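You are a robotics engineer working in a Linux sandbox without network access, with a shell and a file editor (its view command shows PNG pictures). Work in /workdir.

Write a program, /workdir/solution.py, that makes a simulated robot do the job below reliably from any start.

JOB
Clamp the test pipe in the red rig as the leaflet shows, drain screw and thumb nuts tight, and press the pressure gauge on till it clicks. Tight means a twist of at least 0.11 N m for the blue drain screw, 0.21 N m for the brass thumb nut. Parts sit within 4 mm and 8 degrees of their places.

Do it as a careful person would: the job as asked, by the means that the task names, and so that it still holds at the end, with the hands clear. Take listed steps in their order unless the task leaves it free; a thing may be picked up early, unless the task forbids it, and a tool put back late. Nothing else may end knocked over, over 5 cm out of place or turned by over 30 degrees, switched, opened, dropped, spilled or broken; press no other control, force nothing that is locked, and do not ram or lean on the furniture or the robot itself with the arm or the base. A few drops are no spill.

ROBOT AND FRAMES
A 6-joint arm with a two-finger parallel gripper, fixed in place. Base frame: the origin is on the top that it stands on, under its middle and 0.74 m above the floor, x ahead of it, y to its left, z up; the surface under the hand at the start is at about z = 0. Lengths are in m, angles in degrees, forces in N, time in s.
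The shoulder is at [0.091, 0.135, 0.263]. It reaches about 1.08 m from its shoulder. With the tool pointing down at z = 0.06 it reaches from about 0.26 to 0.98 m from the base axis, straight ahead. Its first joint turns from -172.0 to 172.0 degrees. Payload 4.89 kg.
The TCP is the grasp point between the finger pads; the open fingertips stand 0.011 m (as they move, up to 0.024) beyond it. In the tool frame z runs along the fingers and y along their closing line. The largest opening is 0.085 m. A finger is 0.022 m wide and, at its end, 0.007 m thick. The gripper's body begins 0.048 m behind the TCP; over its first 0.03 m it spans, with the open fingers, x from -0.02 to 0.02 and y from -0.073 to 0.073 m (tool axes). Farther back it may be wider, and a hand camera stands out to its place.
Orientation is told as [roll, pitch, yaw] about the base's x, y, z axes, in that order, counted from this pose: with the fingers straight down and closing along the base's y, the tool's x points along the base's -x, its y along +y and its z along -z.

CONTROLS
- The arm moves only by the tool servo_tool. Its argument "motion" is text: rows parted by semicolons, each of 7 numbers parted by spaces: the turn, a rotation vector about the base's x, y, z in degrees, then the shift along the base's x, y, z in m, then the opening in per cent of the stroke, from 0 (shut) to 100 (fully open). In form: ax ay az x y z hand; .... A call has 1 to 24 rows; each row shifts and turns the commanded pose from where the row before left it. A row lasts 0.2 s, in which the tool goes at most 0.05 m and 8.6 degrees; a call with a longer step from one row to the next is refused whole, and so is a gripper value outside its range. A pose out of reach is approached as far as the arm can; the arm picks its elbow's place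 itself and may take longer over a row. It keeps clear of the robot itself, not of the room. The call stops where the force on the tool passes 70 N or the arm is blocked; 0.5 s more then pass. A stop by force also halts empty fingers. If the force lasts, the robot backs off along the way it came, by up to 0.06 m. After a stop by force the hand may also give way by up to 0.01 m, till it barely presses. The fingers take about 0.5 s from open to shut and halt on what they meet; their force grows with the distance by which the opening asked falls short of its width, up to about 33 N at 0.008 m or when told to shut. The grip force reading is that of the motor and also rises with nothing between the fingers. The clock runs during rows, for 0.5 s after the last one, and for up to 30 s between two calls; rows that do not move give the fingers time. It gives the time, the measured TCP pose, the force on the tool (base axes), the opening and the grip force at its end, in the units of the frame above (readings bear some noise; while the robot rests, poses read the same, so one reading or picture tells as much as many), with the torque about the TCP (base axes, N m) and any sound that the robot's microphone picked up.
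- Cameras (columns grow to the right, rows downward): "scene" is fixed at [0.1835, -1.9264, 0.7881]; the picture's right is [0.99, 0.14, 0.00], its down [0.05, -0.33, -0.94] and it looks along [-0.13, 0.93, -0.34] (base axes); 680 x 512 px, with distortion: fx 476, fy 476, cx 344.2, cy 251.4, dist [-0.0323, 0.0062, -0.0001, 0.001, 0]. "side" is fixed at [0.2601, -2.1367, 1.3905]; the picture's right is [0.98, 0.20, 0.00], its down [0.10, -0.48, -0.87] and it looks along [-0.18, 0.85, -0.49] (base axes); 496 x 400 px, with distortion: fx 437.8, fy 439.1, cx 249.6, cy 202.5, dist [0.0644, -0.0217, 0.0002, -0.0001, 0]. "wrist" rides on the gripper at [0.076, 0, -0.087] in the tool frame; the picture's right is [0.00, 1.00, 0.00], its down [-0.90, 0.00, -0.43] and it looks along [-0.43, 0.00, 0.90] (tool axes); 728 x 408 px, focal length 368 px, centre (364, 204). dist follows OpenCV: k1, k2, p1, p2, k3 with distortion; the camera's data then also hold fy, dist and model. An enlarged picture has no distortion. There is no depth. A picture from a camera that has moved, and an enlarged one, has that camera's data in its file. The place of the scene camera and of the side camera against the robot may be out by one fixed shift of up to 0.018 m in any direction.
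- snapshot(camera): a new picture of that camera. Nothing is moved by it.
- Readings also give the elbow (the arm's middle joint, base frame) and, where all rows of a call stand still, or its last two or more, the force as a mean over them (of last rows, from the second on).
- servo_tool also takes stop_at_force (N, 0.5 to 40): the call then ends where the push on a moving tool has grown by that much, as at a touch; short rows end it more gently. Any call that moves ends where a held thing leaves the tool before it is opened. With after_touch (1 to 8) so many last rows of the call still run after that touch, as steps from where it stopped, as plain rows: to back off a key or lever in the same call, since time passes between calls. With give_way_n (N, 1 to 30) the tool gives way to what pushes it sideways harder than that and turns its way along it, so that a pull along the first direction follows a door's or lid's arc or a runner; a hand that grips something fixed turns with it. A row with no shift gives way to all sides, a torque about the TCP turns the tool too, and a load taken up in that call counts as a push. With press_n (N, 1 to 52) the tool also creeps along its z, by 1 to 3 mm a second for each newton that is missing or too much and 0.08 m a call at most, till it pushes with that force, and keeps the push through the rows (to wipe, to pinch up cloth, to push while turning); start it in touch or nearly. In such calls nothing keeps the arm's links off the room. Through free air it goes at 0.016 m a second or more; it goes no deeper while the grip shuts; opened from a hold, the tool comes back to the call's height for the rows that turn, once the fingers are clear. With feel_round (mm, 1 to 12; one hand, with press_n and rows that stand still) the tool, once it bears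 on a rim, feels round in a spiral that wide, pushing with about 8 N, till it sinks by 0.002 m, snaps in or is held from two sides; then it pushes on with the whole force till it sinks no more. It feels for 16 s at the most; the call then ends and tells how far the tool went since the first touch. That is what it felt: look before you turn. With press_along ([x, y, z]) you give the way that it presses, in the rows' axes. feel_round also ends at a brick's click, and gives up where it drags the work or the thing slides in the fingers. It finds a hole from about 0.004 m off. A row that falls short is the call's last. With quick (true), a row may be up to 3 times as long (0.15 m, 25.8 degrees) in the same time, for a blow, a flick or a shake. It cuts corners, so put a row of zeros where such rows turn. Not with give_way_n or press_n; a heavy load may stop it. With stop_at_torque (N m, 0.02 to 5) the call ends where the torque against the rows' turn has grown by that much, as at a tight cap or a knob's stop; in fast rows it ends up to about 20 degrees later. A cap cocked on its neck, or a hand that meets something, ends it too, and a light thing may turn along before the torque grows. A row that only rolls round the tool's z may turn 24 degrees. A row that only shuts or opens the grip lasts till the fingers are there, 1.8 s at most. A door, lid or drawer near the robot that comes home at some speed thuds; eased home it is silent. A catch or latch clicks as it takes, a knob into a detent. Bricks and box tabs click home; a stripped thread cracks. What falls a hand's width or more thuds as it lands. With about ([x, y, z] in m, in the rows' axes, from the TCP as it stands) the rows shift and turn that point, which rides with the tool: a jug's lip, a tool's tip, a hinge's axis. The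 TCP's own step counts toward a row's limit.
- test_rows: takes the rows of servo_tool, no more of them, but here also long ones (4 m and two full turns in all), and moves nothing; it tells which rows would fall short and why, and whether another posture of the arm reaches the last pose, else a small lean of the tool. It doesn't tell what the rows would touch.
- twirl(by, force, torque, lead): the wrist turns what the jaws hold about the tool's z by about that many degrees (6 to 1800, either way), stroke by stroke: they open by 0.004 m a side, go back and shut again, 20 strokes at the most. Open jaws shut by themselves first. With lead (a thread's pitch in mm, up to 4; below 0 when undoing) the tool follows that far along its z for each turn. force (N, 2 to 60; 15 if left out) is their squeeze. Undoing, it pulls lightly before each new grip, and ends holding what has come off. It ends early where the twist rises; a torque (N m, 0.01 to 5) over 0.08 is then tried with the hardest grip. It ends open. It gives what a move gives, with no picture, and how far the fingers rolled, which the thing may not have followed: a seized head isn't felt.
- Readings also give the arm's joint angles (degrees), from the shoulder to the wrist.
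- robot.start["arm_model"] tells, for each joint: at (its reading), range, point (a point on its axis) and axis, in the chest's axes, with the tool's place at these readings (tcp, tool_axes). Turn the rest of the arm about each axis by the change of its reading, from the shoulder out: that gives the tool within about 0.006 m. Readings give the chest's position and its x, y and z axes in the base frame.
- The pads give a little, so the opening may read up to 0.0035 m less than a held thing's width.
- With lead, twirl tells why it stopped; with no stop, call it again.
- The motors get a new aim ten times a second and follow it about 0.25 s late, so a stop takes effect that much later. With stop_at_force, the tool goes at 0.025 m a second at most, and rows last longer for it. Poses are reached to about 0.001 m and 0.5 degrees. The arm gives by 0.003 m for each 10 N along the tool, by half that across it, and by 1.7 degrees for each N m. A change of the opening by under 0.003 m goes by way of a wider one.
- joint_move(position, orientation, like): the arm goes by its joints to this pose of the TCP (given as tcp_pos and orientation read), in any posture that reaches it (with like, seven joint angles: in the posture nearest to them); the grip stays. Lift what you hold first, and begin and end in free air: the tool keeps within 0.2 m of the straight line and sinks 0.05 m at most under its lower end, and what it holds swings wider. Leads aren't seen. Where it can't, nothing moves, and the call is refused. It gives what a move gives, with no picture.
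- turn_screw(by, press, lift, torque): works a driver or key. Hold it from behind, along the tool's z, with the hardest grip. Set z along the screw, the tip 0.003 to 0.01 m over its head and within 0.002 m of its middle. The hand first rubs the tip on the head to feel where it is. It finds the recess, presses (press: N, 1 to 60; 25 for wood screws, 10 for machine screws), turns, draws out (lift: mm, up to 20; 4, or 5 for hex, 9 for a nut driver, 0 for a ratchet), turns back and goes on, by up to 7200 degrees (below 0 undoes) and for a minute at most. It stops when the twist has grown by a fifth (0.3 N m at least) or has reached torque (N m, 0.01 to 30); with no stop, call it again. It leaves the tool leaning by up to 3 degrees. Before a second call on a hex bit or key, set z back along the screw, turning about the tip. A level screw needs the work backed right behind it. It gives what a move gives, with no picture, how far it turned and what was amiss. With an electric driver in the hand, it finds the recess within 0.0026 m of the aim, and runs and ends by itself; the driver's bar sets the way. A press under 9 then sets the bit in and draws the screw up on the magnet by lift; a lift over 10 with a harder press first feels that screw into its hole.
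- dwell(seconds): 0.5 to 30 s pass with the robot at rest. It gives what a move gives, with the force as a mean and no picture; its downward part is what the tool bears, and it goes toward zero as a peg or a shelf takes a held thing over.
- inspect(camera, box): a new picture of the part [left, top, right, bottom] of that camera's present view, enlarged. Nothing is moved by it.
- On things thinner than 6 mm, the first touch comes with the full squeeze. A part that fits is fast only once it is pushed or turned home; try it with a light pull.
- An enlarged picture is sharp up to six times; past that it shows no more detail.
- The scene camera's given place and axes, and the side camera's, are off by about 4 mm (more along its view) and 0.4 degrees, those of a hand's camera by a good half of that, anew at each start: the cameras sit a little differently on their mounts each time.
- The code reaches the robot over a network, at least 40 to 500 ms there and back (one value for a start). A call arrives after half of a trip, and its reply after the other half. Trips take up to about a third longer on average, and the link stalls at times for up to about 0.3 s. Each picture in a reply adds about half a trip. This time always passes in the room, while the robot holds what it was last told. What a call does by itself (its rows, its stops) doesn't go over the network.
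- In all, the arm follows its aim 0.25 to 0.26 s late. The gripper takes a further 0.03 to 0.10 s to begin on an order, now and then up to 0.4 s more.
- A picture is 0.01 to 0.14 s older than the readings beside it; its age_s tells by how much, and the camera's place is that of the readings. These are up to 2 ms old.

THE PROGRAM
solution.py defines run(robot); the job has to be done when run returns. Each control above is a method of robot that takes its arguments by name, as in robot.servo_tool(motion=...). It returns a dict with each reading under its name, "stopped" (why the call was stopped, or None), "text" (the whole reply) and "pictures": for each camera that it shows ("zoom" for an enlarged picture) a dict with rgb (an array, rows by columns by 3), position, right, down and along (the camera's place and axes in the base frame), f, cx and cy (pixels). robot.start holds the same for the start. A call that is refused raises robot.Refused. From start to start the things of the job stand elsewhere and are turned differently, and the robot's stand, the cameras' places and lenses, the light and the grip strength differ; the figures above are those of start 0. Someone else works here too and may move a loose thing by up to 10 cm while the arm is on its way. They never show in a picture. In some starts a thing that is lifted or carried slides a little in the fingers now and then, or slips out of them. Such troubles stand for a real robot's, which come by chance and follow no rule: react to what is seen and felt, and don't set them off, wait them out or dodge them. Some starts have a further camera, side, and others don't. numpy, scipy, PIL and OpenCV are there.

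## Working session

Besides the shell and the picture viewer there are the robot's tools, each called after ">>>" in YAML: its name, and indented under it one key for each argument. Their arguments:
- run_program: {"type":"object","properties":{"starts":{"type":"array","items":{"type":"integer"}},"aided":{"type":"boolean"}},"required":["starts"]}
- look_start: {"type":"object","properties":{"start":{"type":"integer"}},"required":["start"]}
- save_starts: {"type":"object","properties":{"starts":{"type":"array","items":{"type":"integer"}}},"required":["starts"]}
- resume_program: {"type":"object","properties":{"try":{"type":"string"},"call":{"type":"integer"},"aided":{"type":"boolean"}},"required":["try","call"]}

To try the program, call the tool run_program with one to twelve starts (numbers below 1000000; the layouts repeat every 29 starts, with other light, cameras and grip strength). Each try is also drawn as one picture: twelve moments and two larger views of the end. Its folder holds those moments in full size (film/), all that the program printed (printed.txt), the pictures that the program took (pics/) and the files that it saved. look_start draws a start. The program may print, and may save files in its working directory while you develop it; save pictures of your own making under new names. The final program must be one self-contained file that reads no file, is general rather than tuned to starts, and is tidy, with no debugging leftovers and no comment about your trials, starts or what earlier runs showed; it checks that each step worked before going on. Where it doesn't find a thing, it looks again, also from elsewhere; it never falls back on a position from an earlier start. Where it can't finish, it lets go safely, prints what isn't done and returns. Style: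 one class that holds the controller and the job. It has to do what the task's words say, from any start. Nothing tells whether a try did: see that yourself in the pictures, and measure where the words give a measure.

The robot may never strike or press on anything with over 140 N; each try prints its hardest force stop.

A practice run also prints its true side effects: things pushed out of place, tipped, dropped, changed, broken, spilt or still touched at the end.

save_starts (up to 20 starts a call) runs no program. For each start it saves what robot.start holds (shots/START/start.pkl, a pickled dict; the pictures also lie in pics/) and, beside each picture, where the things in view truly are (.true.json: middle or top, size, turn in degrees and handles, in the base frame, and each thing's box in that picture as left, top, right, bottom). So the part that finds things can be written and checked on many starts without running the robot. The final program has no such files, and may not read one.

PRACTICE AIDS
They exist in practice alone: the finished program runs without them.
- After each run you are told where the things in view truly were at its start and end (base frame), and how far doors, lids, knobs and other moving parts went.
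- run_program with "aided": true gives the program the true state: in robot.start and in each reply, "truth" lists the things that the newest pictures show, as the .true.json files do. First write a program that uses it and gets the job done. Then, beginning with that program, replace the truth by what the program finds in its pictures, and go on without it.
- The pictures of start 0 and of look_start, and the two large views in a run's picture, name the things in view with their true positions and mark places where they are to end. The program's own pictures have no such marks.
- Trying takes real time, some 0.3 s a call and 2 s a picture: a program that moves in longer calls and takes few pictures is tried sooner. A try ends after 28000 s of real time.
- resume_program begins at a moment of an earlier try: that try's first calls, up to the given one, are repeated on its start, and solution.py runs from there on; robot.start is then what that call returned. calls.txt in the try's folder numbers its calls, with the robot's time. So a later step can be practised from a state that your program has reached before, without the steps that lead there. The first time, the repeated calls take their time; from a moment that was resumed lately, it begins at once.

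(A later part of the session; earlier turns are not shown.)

```bash
cd /workdir; ls; ls dev runs shots/0 shots/0/pics; cat dev/base.py; cat dev/vis0.py; cat dev/mont.py; nproc; free -g
```

```text
dev
pics
runs
shots
solution.py
start0
view
dev:
base.py
mont.py
vis0.py

runs:
003_start3
004_start3
005_start3
006_start3
007_start3
008_start3
009_start3
010_start3
011_start3
012_start3
013_start3
014_start3

shots/0:
pics
start.pkl

shots/0/pics:
000_scene.json
000_scene.png
000_scene.true.json
000_side.json
000_side.png
000_side.true.json
000_wrist.json
000_wrist.png
000_wrist.true.json
import numpy as np, cv2, pickle, json
from scipy.spatial.transform import Rotation as Rot
from PIL import Image
R0=np.diag([-1.,1.,-1.])
def Rof(o): return Rot.from_euler('xyz',o,degrees=True).as_matrix()@R0
def Rz(a): return Rot.from_euler('z',a,degrees=True).as_matrix()
def pose(yaw,pitch=0): return Rz(yaw)@Rot.from_euler('y',pitch,degrees=True).as_matrix()@R0
CAM=np.array([0.076,0,-0.087]); ALONG=np.array([-0.43,0,0.903])
def wrap(a): return (a+180)%360-180
def armframe(p,z):
    W=np.array(p)-0.242*z; x,y=W[0]-0.06,W[1]
    j1=np.arctan2(y,x)-np.arcsin(0.134/np.hypot(x,y))
    el=np.array([-np.sin(j1),np.cos(j1),0]); u=np.cross(z,el); return u/np.linalg.norm(u)
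def roll_of(p,R):
    z=R[:,2]; u=armframe(p,z); return np.degrees(np.arctan2(-R[:,0]@np.cross(z,u),-R[:,0]@u))
def from_roll(p,z,r):
    u=armframe(p,z); r=np.radians(r); x=-(u*np.cos(r)+np.cross(z,u)*np.sin(r)); return np.column_stack([x,np.cross(z,x),z])
class Arm:
    def __init__(s,robot):
        s.r=robot; s.take(robot.start); s.hand=100; s.n=0; s.cp,s.cR=s.p,s.R
    def take(s,d):
        s.d=d; s.p=np.array(d['tcp_pos']); s.R=Rof(d['orientation']); return d
    def go(s,p,R=None,hand=None,step=0.045,tail=0,**kw):
        s.p,s.R=s.cp,s.cR
        R=s.R if R is None else R
        if hand is not None: s.hand=hand
        p=np.array(p,float); r0,r1=roll_of(s.p,s.R),roll_of(p,R)
        n=max(1,int(np.ceil(np.linalg.norm(p-s.p)/step)))
        while True:
            rows=[];pp,RR=s.p,s.R;ok=True
            for t in np.arange(1,n+1)/n:
                q=s.p+(p-s.p)*t; z=s.R[:,2]*(1-t)+R[:,2]*t; Q=from_roll(q,z/np.linalg.norm(z),r0+(r1-r0)*t)
                rv=Rot.from_matrix(Q@RR.T).as_rotvec(degrees=True); ok&=np.linalg.norm(rv)<8.4
                rows.append(' '.join('%.6f'%v for v in [*rv,*(q-pp),s.hand])); pp,RR=q,Q
            if ok: break
            n+=1
        rows+=['0 0 0 0 0 0 %.1f'%s.hand]*tail
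        for i in range(0,len(rows),24):
            d=s.take(s.r.servo_tool(motion=';'.join(rows[i:i+24]),**kw))
        s.cp,s.cR=(p,R) if not d['stopped'] else (s.p,s.R)
        return d
    def snap(s,name,cam='wrist',box=None):
        d=s.r.snapshot(camera=cam) if box is None else s.r.inspect(camera=cam,box=box)
        pic=list(d['pictures'].values())[0]
        pickle.dump(dict(pic=pic,p=s.p,R=s.R,cp=s.cp,cR=s.cR,truth=d.get('truth'),j=s.d['joint angles'],reply={k:v for k,v in d.items() if k!='pictures'}),open(name+'.pkl','wb'))
        Image.fromarray(pic['rgb']).save(name+'.png'); return pic
    def lookat(s,t,dist,yaw,pitch):
        R=pose(yaw,pitch); c=np.array(t)-dist*(R@ALONG); return s.go(c-R@CAM,R)
    def cam(s):
        return s.p+s.R@CAM, s.R@np.array([0,1.,0]), s.R@np.array([-0.903,0,-0.43]), s.R@ALONG
    def zoomat(s,name,t,half):
        c,r,dn,al=s.cam(); v=np.array(t)-c; z=v@al
        u=364+368*(v@r)/z; w=204+368*(v@dn)/z; h=max(34,368*half/z)
        return s.snap(name,box=[max(0,int(u-h*728/408)),max(0,int(w-h)),min(728,int(u+h*728/408)),min(408,int(w+h))])
    def rel(s,p,R=None,hand=None,**kw):
        s.cp,s.cR=s.p,s.R; return s.go(p,R,hand,**kw)
    def settle(s,p,R,tol=0.0004):
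        for i in range(4):
            s.rel(p,R)
            if np.linalg.norm((s.p-p)[:2])<tol: break
    def grip(s,hand,n=3):
        s.hand=hand; return s.take(s.r.servo_tool(motion=';'.join(['0 0 0 0 0 0 %.1f'%hand]*n)))
    def log(s,tag):
        d=s.d; print(tag,d['t'],d['tcp_pos'],d['orientation'],'F',d.get('mean force',d['force']),'T',d['wrist_torque'],'w',d['grip_width'],d['gripper_force'],'j7',d['joint angles'][-1],'|',(d['stopped'] or '')[:40],'|',
          {k:v for k,v in d.items() if k not in ('t','tcp_pos','orientation','force','mean force','wrist_torque','grip_width','gripper_force','joint angles','stopped','text','pictures','elbow','chest position','chest axes','truth') and 'allow' not in k and 'stopped' not in k})
    def truth(s,name):
        d=s.r.snapshot(camera='scene'); print('   TRUE',[(t['centre'],t['yaw'],t['tilt']) for t in d['truth'] if name in t['name']])
    def pick(s,xy,tipz,w,yaw,name):
        s.rel([s.p[0],s.p[1],0.27]); s.rel([*xy,0.27],pose(yaw),(w+0.014)/0.085*100)
        z=tipz+ext(w); s.rel([*xy,z+0.01],pose(yaw)); s.settle([*xy,z],pose(yaw)); s.log('at'); s.grip(0); s.log('grip')
        off=s.p-[*xy,0]; s.snap(name+'_g',box=[214,200,514,368])
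        s.rel([*s.p[:2],0.27]); s.log('lift'); return off
def ext(w): return np.sqrt(0.05715**2-(w/2-0.0052)**2)-0.0326
O=np.array([0.5195,-0.3107,0])
def rows(L): return ';'.join(' '.join('%.6f'%v for v in r) for r in L)
def strokes(a,n,deg,lead,w,tq,step=24,name=None):
    op=(w+0.009)/0.085*100
    for i in range(n):
        k=int(np.ceil(deg/24))
        a.take(a.r.servo_tool(motion=rows([[0,0,0,0,0,0,op]]+[[0,0,deg/k,0,0,0,op]]*k+[[0,0,0,0,0,0,op],[0,0,0,0,0,0,0]]))); 
        k=int(np.ceil(deg/step))
        a.take(a.r.servo_tool(motion=rows([[0,0,-deg/k,0,0,-lead*deg/k/360,0]]*k),stop_at_torque=tq)); a.log('stroke'); a.hand=0
        if a.d['stopped']: 
            a.take(a.r.dwell(seconds=0.5)); a.log('dwell'); break
def torque(a,n=4):
    T=[a.take(a.r.dwell(seconds=0.5))['wrist_torque'] for _ in range(n)]; return np.round(np.mean(T,0),3)
def strokes(a,n,deg,lead,w,tq,squeeze,step=24):
    op=(w+0.009)/0.085*100; sh=(w-squeeze)/0.085*100
    for i in range(n):
        k=int(np.ceil(deg/24))
        a.take(a.r.servo_tool(motion=rows([[0,0,0,0,0,0,op]]+[[0,0,deg/k,0,0,0,op]]*k+[[0,0,0,0,0,0,op],[0,0,0,0,0,0,sh]]))); 
        k=int(np.ceil(deg/step))
        a.take(a.r.servo_tool(motion=rows([[0,0,-deg/k,0,0,-lead*deg/k/360,sh]]*k),stop_at_torque=tq)); a.log('stroke'); a.hand=sh
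        if a.d['stopped']: 
            print('T',torque(a)); break
def put(a,name,xy,zb,off,yaw,entry,w,F=8):
    R=pose(yaw); P=np.array([*xy,0])
    a.rel([a.p[0],a.p[1],0.29]); a.rel(P+[0,0,0.29],R); a.rel(P+[0,0,entry+off[2]+0.02],R); a.snap(name+'_h',box=[114,128,614,408])
    a.settle(P+[0,0,entry+off[2]+0.003],R); a.log('above')
    a.rel(P+[0,0,zb+off[2]-0.004],R,step=0.003,stop_at_force=F); a.log('touch'); print('   bottom',a.p[2]-off[2],'want',zb); a.truth(name)
    a.grip((w+0.01)/0.085*100); a.rel(a.p+[0,0,0.04]); a.snap(name+'_e',box=[114,0,614,280]); a.rel([a.p[0],a.p[1],0.29]); a.truth(name)
import numpy as np, cv2, pickle, glob
from scipy.optimize import least_squares
from scipy.spatial.transform import Rotation as Rot
from PIL import Image
np.set_printoptions(precision=4,suppress=True,linewidth=170)
class View:
    def __init__(s,P):
        s.rgb=P['rgb']; s.c=np.array(P['position'],float); A=np.array([P['right'],P['down'],P['along']],float)
        u,_,vt=np.linalg.svd(A); s.A=u@vt; s.f=P['f']; s.o=np.array([P['cx'],P['cy']]); s.img=cv2.GaussianBlur(s.rgb.astype('f4'),(0,0),0.8)
    def project(s,X,d=None):
        Y=(X-s.c)@s.A.T
        if d is not None: Y=(Y-d[:3])@Rot.from_rotvec(d[3:]).as_matrix()
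        return s.o+s.f*Y[...,:2]/Y[...,2:]-0.5
    def plane(s,uv,z):
        r=np.c_[(np.atleast_2d(uv)+0.5-s.o)/s.f,np.ones(len(np.atleast_2d(uv)))]@s.A
        return s.c+r*((z-s.c[2])/r[:,2:])
def search(v,uv,uv2,reach):
    t=uv2-uv; t/=np.linalg.norm(t,axis=1,keepdims=True); n=np.c_[-t[:,1],t[:,0]]
    k=np.arange(-reach-1,reach+1.01,0.5)
    P=uv[:,None]+k[None,:,None]*n[:,None]
    prof=cv2.remap(v.img,P[...,0].astype('f4'),P[...,1].astype('f4'),cv2.INTER_CUBIC,borderMode=cv2.BORDER_REPLICATE)
    g=np.linalg.norm(prof[:,2:]-prof[:,:-2],axis=2); k=k[1:-1]
    i=np.argmax(g[:,1:-1]*np.exp(-0.5*(k[1:-1]/reach)**2),axis=1)+1; r=np.arange(len(g))
    a,b,c=g[r,i-1],g[r,i],g[r,i+1]
    ok=(b>=a)&(b>=c)&(b>6)&(uv[:,0]>3)&(uv[:,1]>3)&(uv[:,0]<v.rgb.shape[1]-3)&(uv[:,1]<v.rgb.shape[0]-3)
    off=k[i]+0.25*(a-c)/np.minimum(a-2*b+c,-1e-6)
    return uv+off[:,None]*n,n,ok
def circ(c,r,n=48):
    a=np.arange(n)*2*np.pi/n; e=np.c_[np.cos(a),np.sin(a),0*a]; return np.array(c)+r*e,np.c_[-e[:,1],e[:,0],0*a]
def line(a,b,n=20):
    a=np.array(a);b=np.array(b); t=np.linspace(0.08,0.92,n)[:,None]; return a+(b-a)*t,np.tile((b-a)/np.linalg.norm(b-a),(n,1))
import sys
from PIL import Image, ImageDraw
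def mont(files,out,cols=3,rot=False,size=None,crop=None):
    ims=[Image.open(f).convert('RGB') for f in files]
    if crop: ims=[i.crop(crop) for i in ims]
    if size: ims=[i.resize(size,Image.LANCZOS) for i in ims]
    w=max(i.size[0] for i in ims);h=max(i.size[1] for i in ims)
    M=Image.new('RGB',(cols*w,h*((len(ims)+cols-1)//cols)))
    for i,(im,f) in enumerate(zip(ims,files)):
        if rot: im=im.rotate(180)
        ImageDraw.Draw(im).text((3,3),f.split('/')[-1],fill=(255,255,0))
        M.paste(im,((i%cols)*w,(i//cols)*h))
    M.save(out,quality=92)
if __name__=='__main__':
    mont(sys.argv[3:],sys.argv[1],int(sys.argv[2]))
2
               total        used        free      shared  buff/cache   available
Mem:               3           0           3           0           0           3
Swap:              0           0           0
```

View /workdir/start0/pics/000_wrist.png

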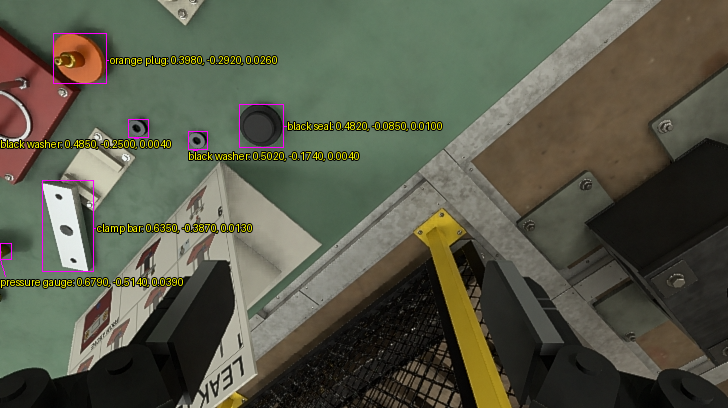

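```bash
cd /workdir; ls runs/005_start3 runs/008_start3 runs/010_start3 runs/013_start3 view; cat shots/3/pics/000_scene.true.json | head -c 3000; python3 dev/mont.py view/a.jpg 2 $(ls runs/008_start3/cal0[0-5].png)
```

```text
runs/005_start3:
bar_side.pkl
bar_side.png
bar_top.pkl
bar_top.png
boss_side.pkl
boss_side.png
boss_top.pkl
boss_top.png
calls.txt
film
film.png
gauge_side.pkl
gauge_side.png
gauge_top.pkl
gauge_top.png
leaf.pkl
leaf.png
leaf_1.pkl
leaf_1.png
leaf_4.pkl
leaf_4.png
leaf_9.pkl
leaf_9.png
leaf_fin.pkl
leaf_fin.png
nut_side.pkl
nut_side.png
nut_top.pkl
nut_top.png
pics
pipe_side.pkl
pipe_side.png
pipe_top.pkl
pipe_top.png
plate_side.pkl
plate_side.png
plug_side.pkl
plug_side.png
plug_top.pkl
plug_top.png
printed.txt
rig_side.pkl
rig_side.png
ring_side.pkl
ring_side.png
ring_top.pkl
ring_top.png
screw_side.pkl
screw_side.png
screw_top.pkl
screw_top.png
seal_side.pkl
seal_side.png
seal_top.pkl
seal_top.png
solution.py
stud2_side.pkl
stud2_side.png
stud_side.pkl
stud_side.png
washer_side.pkl
washer_side.png
washer_top.pkl
washer_top.png

runs/008_start3:
base1.pkl
base1.png
base2.pkl
base2.png
base3.pkl
base3.png
cal00.pkl
cal00.png
cal01.pkl
cal01.png
cal02.pkl
cal02.png
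cal03.pkl
cal03.png
cal04.pkl
cal04.png
cal05.pkl
cal05.png
cal06.pkl
cal06.png
cal07.pkl
cal07.png
cal08.pkl
cal08.png
cal09.pkl
cal09.png
cal10.pkl
cal10.png
cal11.pkl
cal11.png
calls.txt
film
film.png
pics
printed.txt
solution.py

runs/010_start3:
calls.txt
film
film.png
pics
printed.txt
screw_e.pkl
screw_e.png
screw_g.pkl
screw_g.png
screw_h.pkl
screw_h.png
solution.py

runs/013_start3:
bar_e.pkl
bar_e.png
bar_g.pkl
bar_g.png
bar_h.pkl
bar_h.png
calls.txt
film
film.png
pics
pipe_e.pkl
pipe_e.png
pipe_g.pkl
pipe_g.png
pipe_h.pkl
pipe_h.png
plug_e.pkl
plug_e.png
plug_g.pkl
plug_g.png
plug_h.pkl
plug_h.png
printed.txt
seal_e.pkl
seal_e.png
seal_g.pkl
seal_g.png
seal_h.pkl
seal_h.png
solution.py
washer_e.pkl
washer_e.png
washer_g.pkl
washer_g.png
washer_h.pkl
washer_h.png

view:
a.jpg
a.png
cal.jpg
hand.jpg
leaf.jpg
leaf.png
scene_0.jpg
scene_12.jpg
scene_24.jpg
side.jpg
top.jpg
wrist_0.jpg
wrist_12.jpg
wrist_24.jpg
{"time_s": 0.0, "things": [{"name": "black seal", "centre": [0.432, -0.194, 0.01], "size": [0.056, 0.056, 0.02], "yaw": -109.0, "tilt": 0, "foot_top_z": [0.0, 0.02], "box": [429, 298, 452, 315]}, {"name": "test pipe", "centre": [0.337, -0.229, 0.04], "size": [0.048, 0.048, 0.08], "yaw": -156.0, "tilt": 0, "foot_top_z": [0.0, 0.08], "box": [402, 262, 422, 297]}, {"name": "orange plug", "centre": [0.297, -0.398, 0.026], "size": [0.056, 0.056, 0.052], "yaw": -106.0, "tilt": 0, "foot_top_z": [0.0, 0.052], "box": [337, 281, 358, 302]}, {"name": "clamp bar", "centre": [0.431, -0.451, 0.006], "size": [0.15, 0.04, 0.012], "yaw": 174.0, "tilt": 0, "foot_top_z": [0.0, 0.012], "box": [332, 309, 365, 354]}, {"name": "black washer", "centre": [0.741, -0.209, 0.004], "size": [0.022, 0.022, 0.008], "yaw": -132.0, "tilt": 0, "foot_top_z": [0.0, 0.008], "box": [510, 387, 521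, 398]}, {"name": "black washer", "centre": [0.799, -0.33, 0.004], "size": [0.022, 0.022, 0.008], "yaw": -102.0, "tilt": 0, "foot_top_z": [0.0, 0.008], "box": [477, 427, 489, 439]}, {"name": "blue drain screw", "centre": [0.215, -0.269, 0.017], "size": [0.025, 0.025, 0.033], "yaw": 125.0, "tilt": 0, "foot_top_z": [0.0, 0.033], "box": [374, 262, 383, 273]}, {"name": "brass thumb nut", "centre": [0.629, -0.232, 0.008], "size": [0.03, 0.03, 0.016], "yaw": -2.0, "tilt": 0, "foot_top_z": [0.0, 0.016], "box": [466, 351, 481, 365]}, {"name": "brass thumb nut", "centre": [0.855, -0.214, 0.008], "size": [0.03, 0.03, 0.016], "yaw": 29.0, "tilt": 0, "foot_top_z": [0.0, 0.016], "box": [546, 425, 564, 442]}, {"name": "pressure gauge", "centre": [0.728, -0.367, 0.039], "size": [0.05, 0.024, 0.077], "yaw": -171.0, "tilt": 0, "foot_top_z": [0.0, 0.077], "box": [435, 378, 461, 416]}, {"name": "leaflet", "centre": [0.501, -0.014, 0.133], "size": [0.42, 0.193, 0.265], "yaw": 3.0, "tilt": 0, "foot_top_z": [0.0, 0.265], "box": [437, 181, 633, 372]}]}
```

View /workdir/view/a.jpg

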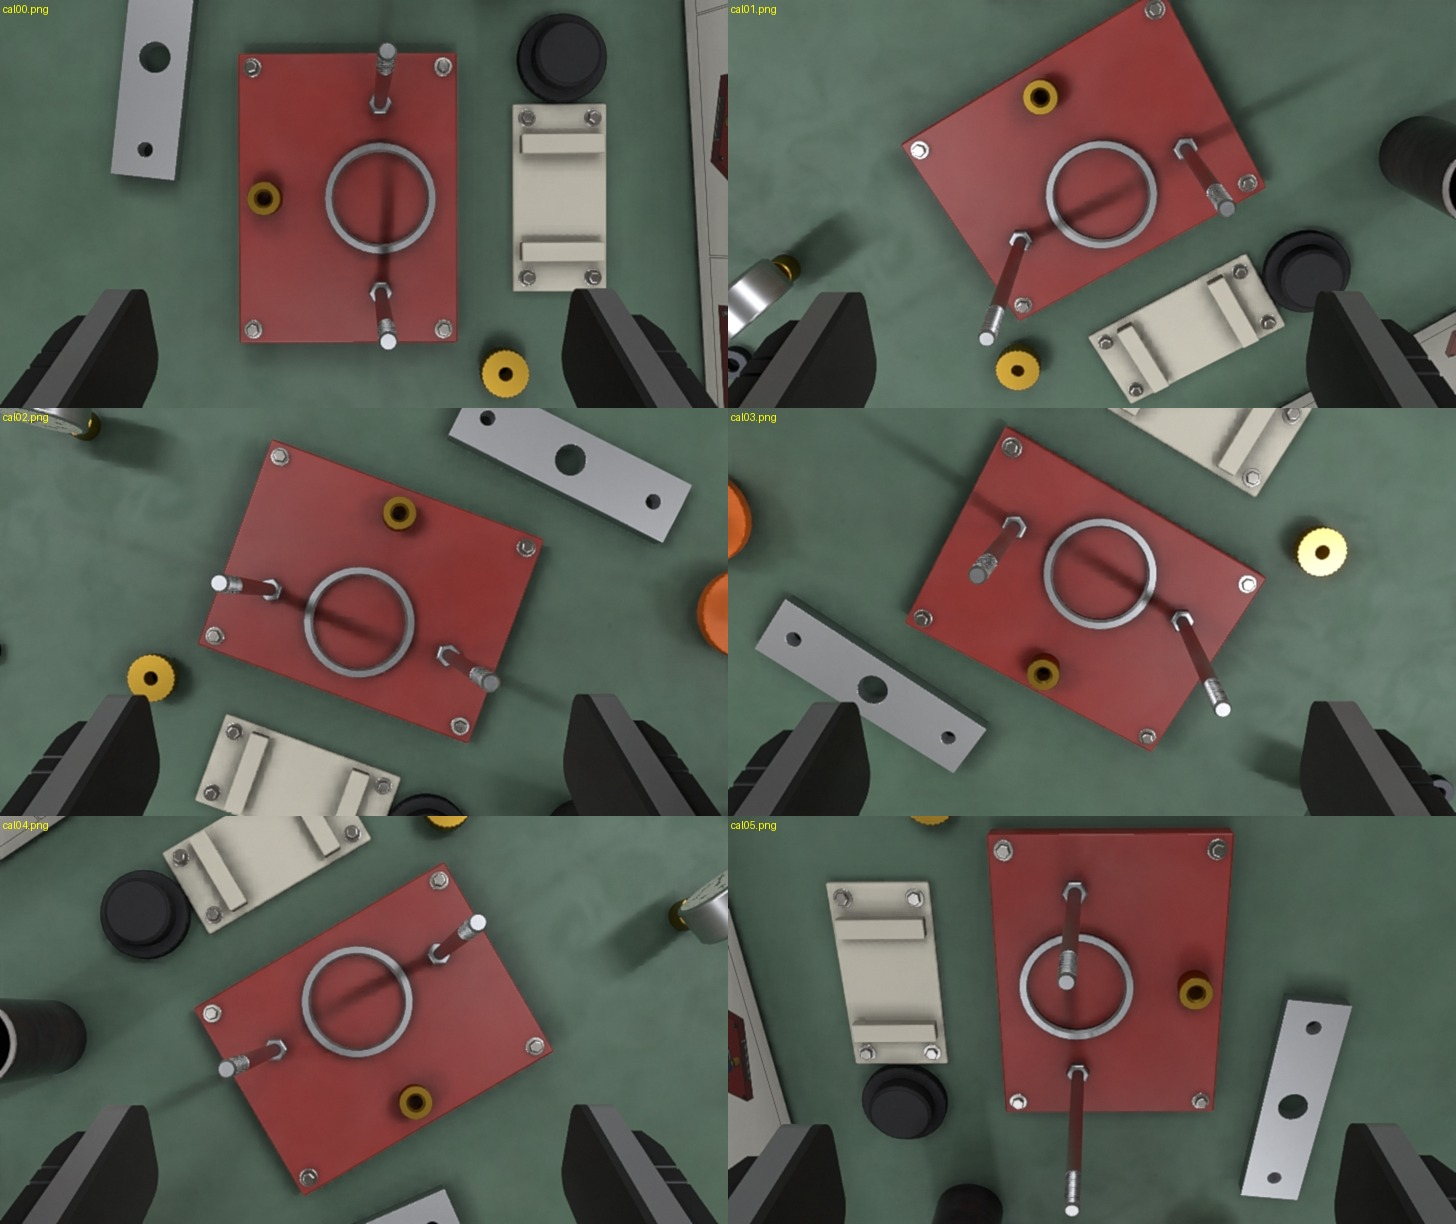

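View /workdir/view/wrist_0.jpg

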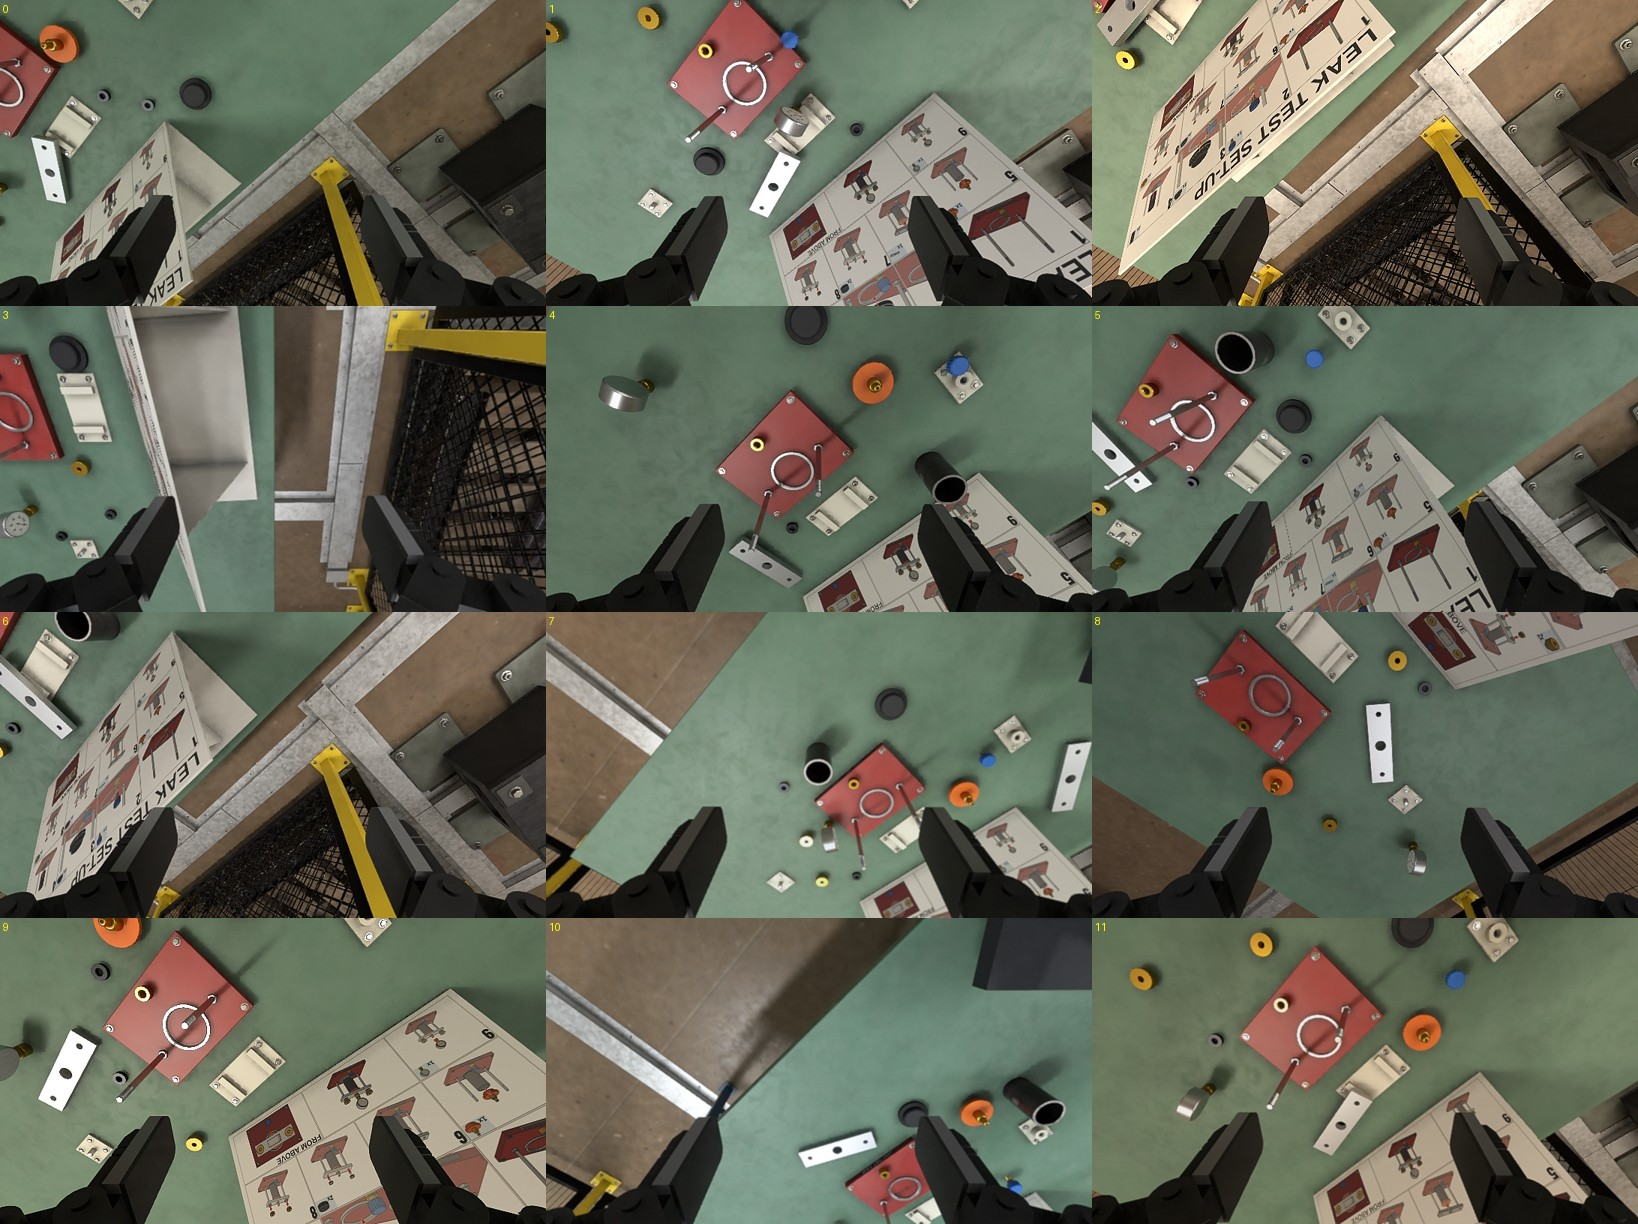

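View /workdir/view/scene_0.jpg

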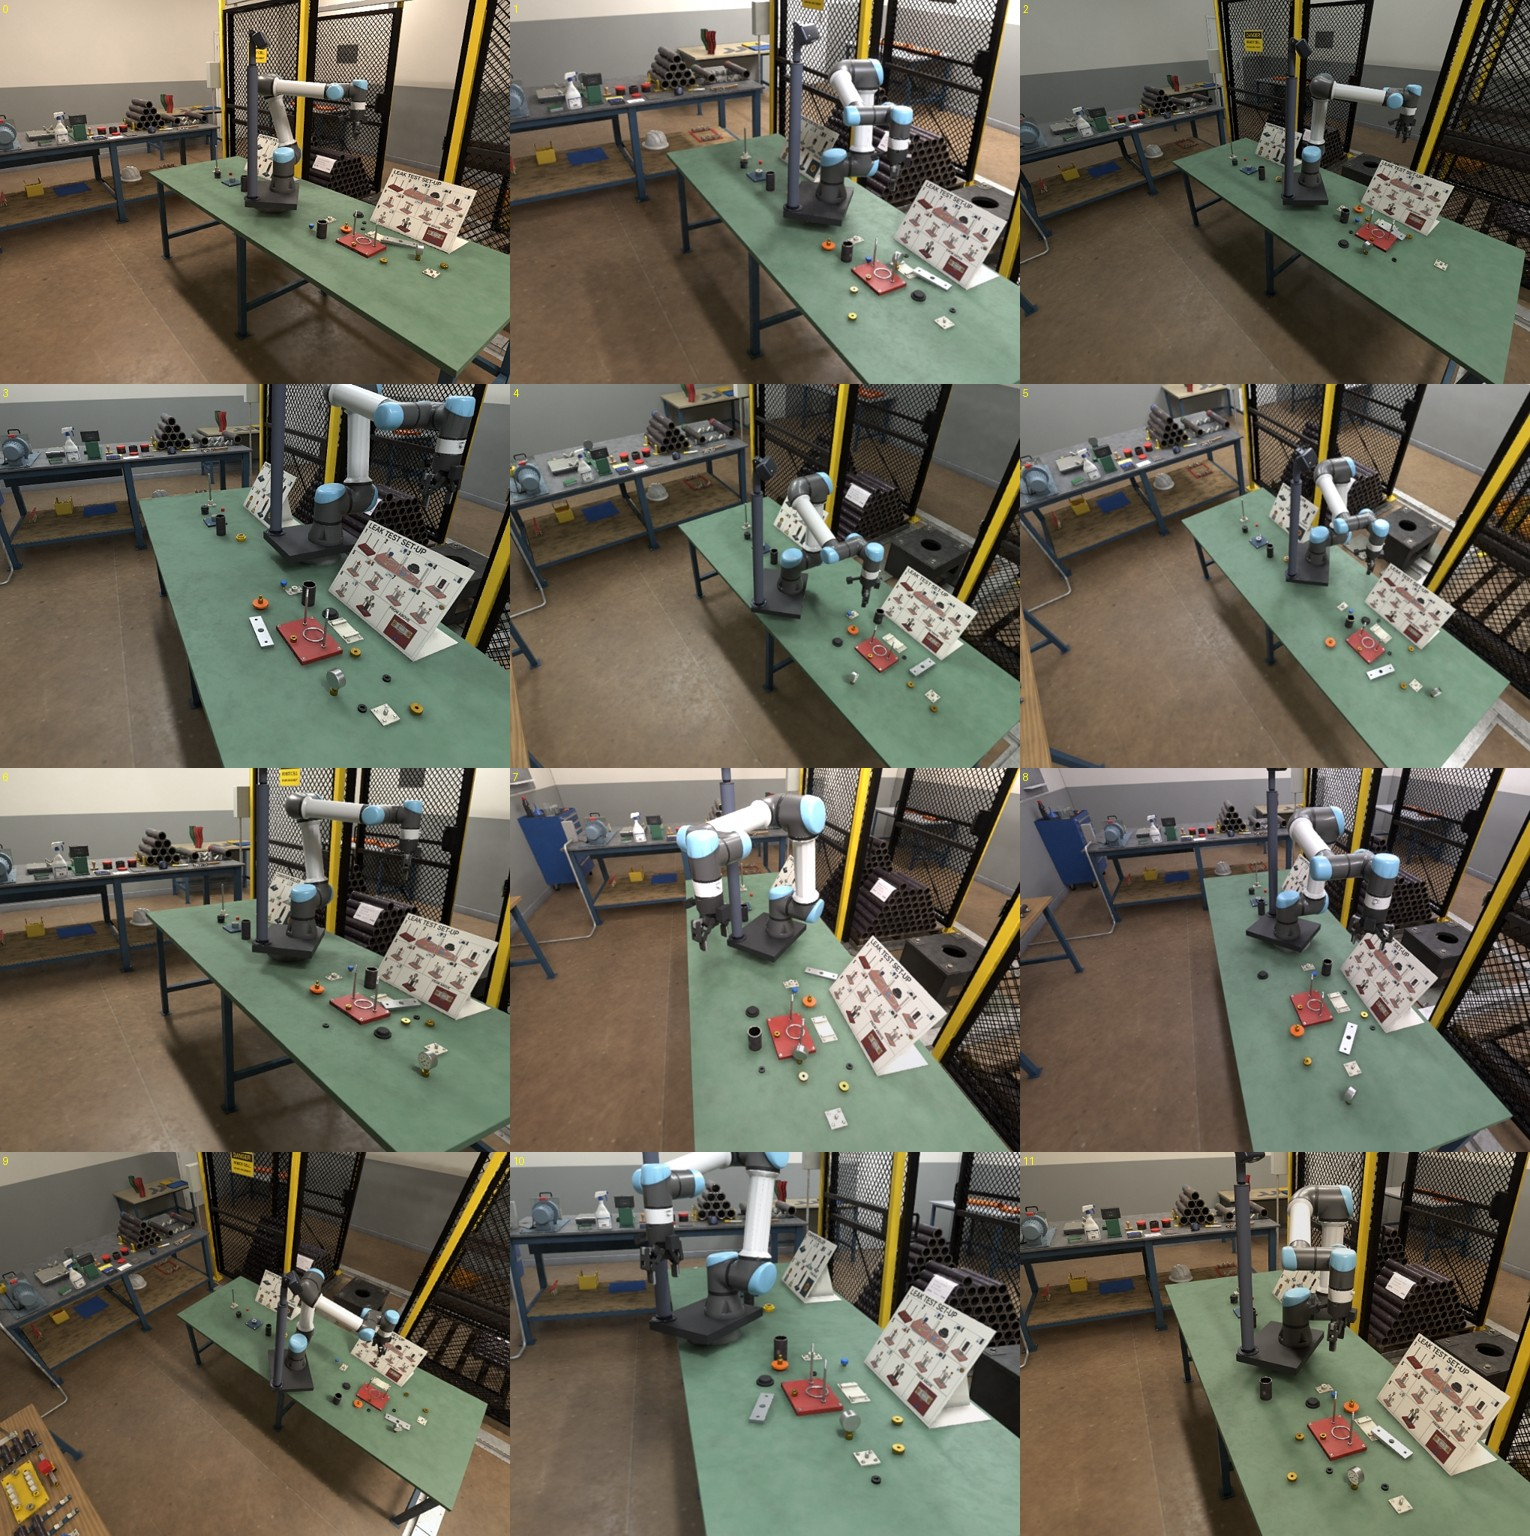

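```bash
cd /workdir; python3 - <<'E'
import json,glob,pickle,numpy as np
for s in range(29):
    T={}
    for f in glob.glob(f'shots/{s}/pics/*.true.json'):
        for t in json.load(open(f))['things']: T[(t['name'],tuple(t['centre']))]=t
    d=pickle.load(open(f'shots/{s}/start.pkl','rb'))
    L=[t for t in T.values() if t['name']=='leaflet']
    P=np.array([t['centre'] for t in T.values() if t['name']!='leaflet'])
    r=np.hypot(P[:,0]-0.06,P[:,1]); b=np.degrees(np.arctan2(P[:,1],P[:,0]-0.06))
    print(s,len(P),'tcp',d['tcp_pos'],d['orientation'],'leaf',[(l['centre'][:2],l['yaw']) for l in L],'r %.2f-%.2f b %.0f..%.0f'%(r.min(),r.max(),b.min(),b.max()),list(d['pictures']))
E
```

```text
0 10 tcp [0.4415, 0.0501, 0.4033] [0.0, 0.0, 0.0] leaf [] r 0.34-0.91 b -61..-11 ['scene', 'wrist', 'side']
1 10 tcp [0.3542, -0.3292, 0.3645] [0.0, 0.0, 0.0] leaf [([0.595, -0.218], -44.0)] r 0.31-0.81 b -80..-35 ['scene', 'wrist', 'side']
2 10 tcp [0.5779, -0.0266, 0.4129] [0.0, 0.0, 0.0] leaf [([0.602, -0.198], -50.0)] r 0.34-0.69 b -74..-33 ['scene', 'wrist', 'side']
3 10 tcp [0.4684, 0.1272, 0.3749] [0.0, 0.0, 0.0] leaf [([0.501, -0.014], 3.0)] r 0.31-0.82 b -60..-15 ['scene', 'wrist', 'side']
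4 9 tcp [0.4421, -0.2617, 0.3215] [0.0, 0.0, 0.0] leaf [] r 0.36-0.95 b -53..-9 ['scene', 'wrist', 'side']
5 10 tcp [0.3359, -0.28, 0.3496] [-0.1, 0.0, 0.1] leaf [([0.608, -0.332], -44.0)] r 0.43-1.03 b -78..-43 ['scene', 'wrist', 'side']
6 10 tcp [0.4943, -0.012, 0.4126] [0.0, 0.0, 0.1] leaf [([0.633, -0.258], -46.0)] r 0.30-0.99 b -71..-33 ['scene', 'wrist', 'side']
7 10 tcp [0.1622, -0.5934, 0.4025] [0.0, 0.0, 0.0] leaf [] r 0.30-0.81 b -73..-21 ['scene', 'wrist', 'side']
8 10 tcp [0.3919, 0.4816, 0.3876] [0.0, 0.0, 0.1] leaf [([0.185, 0.551], 45.0)] r 0.28-0.90 b 2..69 ['scene', 'wrist', 'side']
9 10 tcp [0.5327, -0.1087, 0.3207] [0.0, 0.0, 0.0] leaf [([0.726, 0.034], -52.0)] r 0.34-0.89 b -48..11 ['scene', 'wrist', 'side']
10 10 tcp [0.1704, -0.4147, 0.3515] [0.0, 0.0, 0.0] leaf [] r 0.29-0.94 b -42..-1 ['scene', 'wrist', 'side']
11 10 tcp [0.3376, -0.3451, 0.3304] [-0.1, 0.0, 0.1] leaf [([0.677, -0.233], -46.0)] r 0.31-0.77 b -90..-37 ['scene', 'wrist', 'side']
12 10 tcp [0.4988, -0.2116, 0.3502] [0.0, 0.0, 0.0] leaf [([0.506, -0.208], -46.0)] r 0.29-0.75 b -84..-43 ['scene', 'wrist', 'side']
13 10 tcp [0.5184, -0.1983, 0.3362] [0.0, 0.0, 0.0] leaf [([0.789, -0.002], -46.0)] r 0.30-0.93 b -35..5 ['scene', 'wrist', 'side']
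14 10 tcp [0.4625, -0.4469, 0.3483] [0.0, 0.0, 0.1] leaf [] r 0.28-0.75 b -64..-19 ['scene', 'wrist', 'side']
15 10 tcp [0.4965, -0.2756, 0.4126] [0.0, 0.0, 0.0] leaf [([0.761, -0.188], -47.0)] r 0.22-0.85 b -60..-22 ['scene', 'wrist', 'side']
16 10 tcp [0.4482, 0.0875, 0.4088] [0.0, 0.0, 0.0] leaf [] r 0.39-1.02 b -36..8 ['scene', 'wrist', 'side']
17 10 tcp [0.2976, -0.4994, 0.3775] [0.0, 0.0, 0.0] leaf [([-0.002, -0.505], 92.0)] r 0.17-0.85 b -76..-29 ['scene', 'wrist', 'side']
18 10 tcp [0.3591, -0.2516, 0.387] [0.0, 0.0, 0.0] leaf [([0.64, -0.225], -46.0)] r 0.31-0.83 b -75..-14 ['scene', 'wrist', 'side']
19 10 tcp [0.4793, -0.3028, 0.3986] [0.0, 0.0, 0.0] leaf [] r 0.47-0.91 b -47..5 ['scene', 'wrist', 'side']
20 10 tcp [0.3446, 0.3955, 0.4076] [0.0, 0.0, 0.0] leaf [([0.22, 0.515], 45.0)] r 0.22-0.72 b 3..59 ['scene', 'wrist', 'side']
21 8 tcp [-0.0134, -0.5604, 0.3245] [0.0, 0.0, 0.0] leaf [] r 0.26-0.85 b -73..-40 ['scene', 'wrist', 'side']
22 10 tcp [0.5342, 0.1263, 0.3562] [0.0, 0.0, -0.1] leaf [([0.52, 0.009], 0.0)] r 0.38-0.86 b -66..-13 ['scene', 'wrist', 'side']
23 10 tcp [0.3264, -0.3078, 0.3815] [-0.1, 0.0, 0.1] leaf [] r 0.32-0.91 b -55..-19 ['scene', 'wrist', 'side']
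24 10 tcp [0.2055, -0.4472, 0.3981] [0.0, 0.0, 0.0] leaf [] r 0.30-0.77 b -75..-34 ['scene', 'wrist', 'side']
25 9 tcp [0.619, -0.1161, 0.306] [0.0, 0.0, 0.0] leaf [([0.627, 0.255], 0.0)] r 0.29-0.95 b -46..7 ['scene', 'wrist', 'side']
26 10 tcp [0.0946, -0.513, 0.3355] [0.0, 0.0, 0.0] leaf [] r 0.46-1.04 b -85..-48 ['scene', 'wrist', 'side']
27 9 tcp [0.5095, 0.077, 0.3114] [0.0, 0.0, 0.0] leaf [] r 0.44-1.05 b -56..-16 ['scene', 'wrist', 'side']
28 10 tcp [0.4476, -0.2613, 0.4076] [0.0, 0.0, 0.0] leaf [([0.621, -0.326], -45.0)] r 0.30-0.90 b -79..-39 ['scene', 'wrist', 'side']
```

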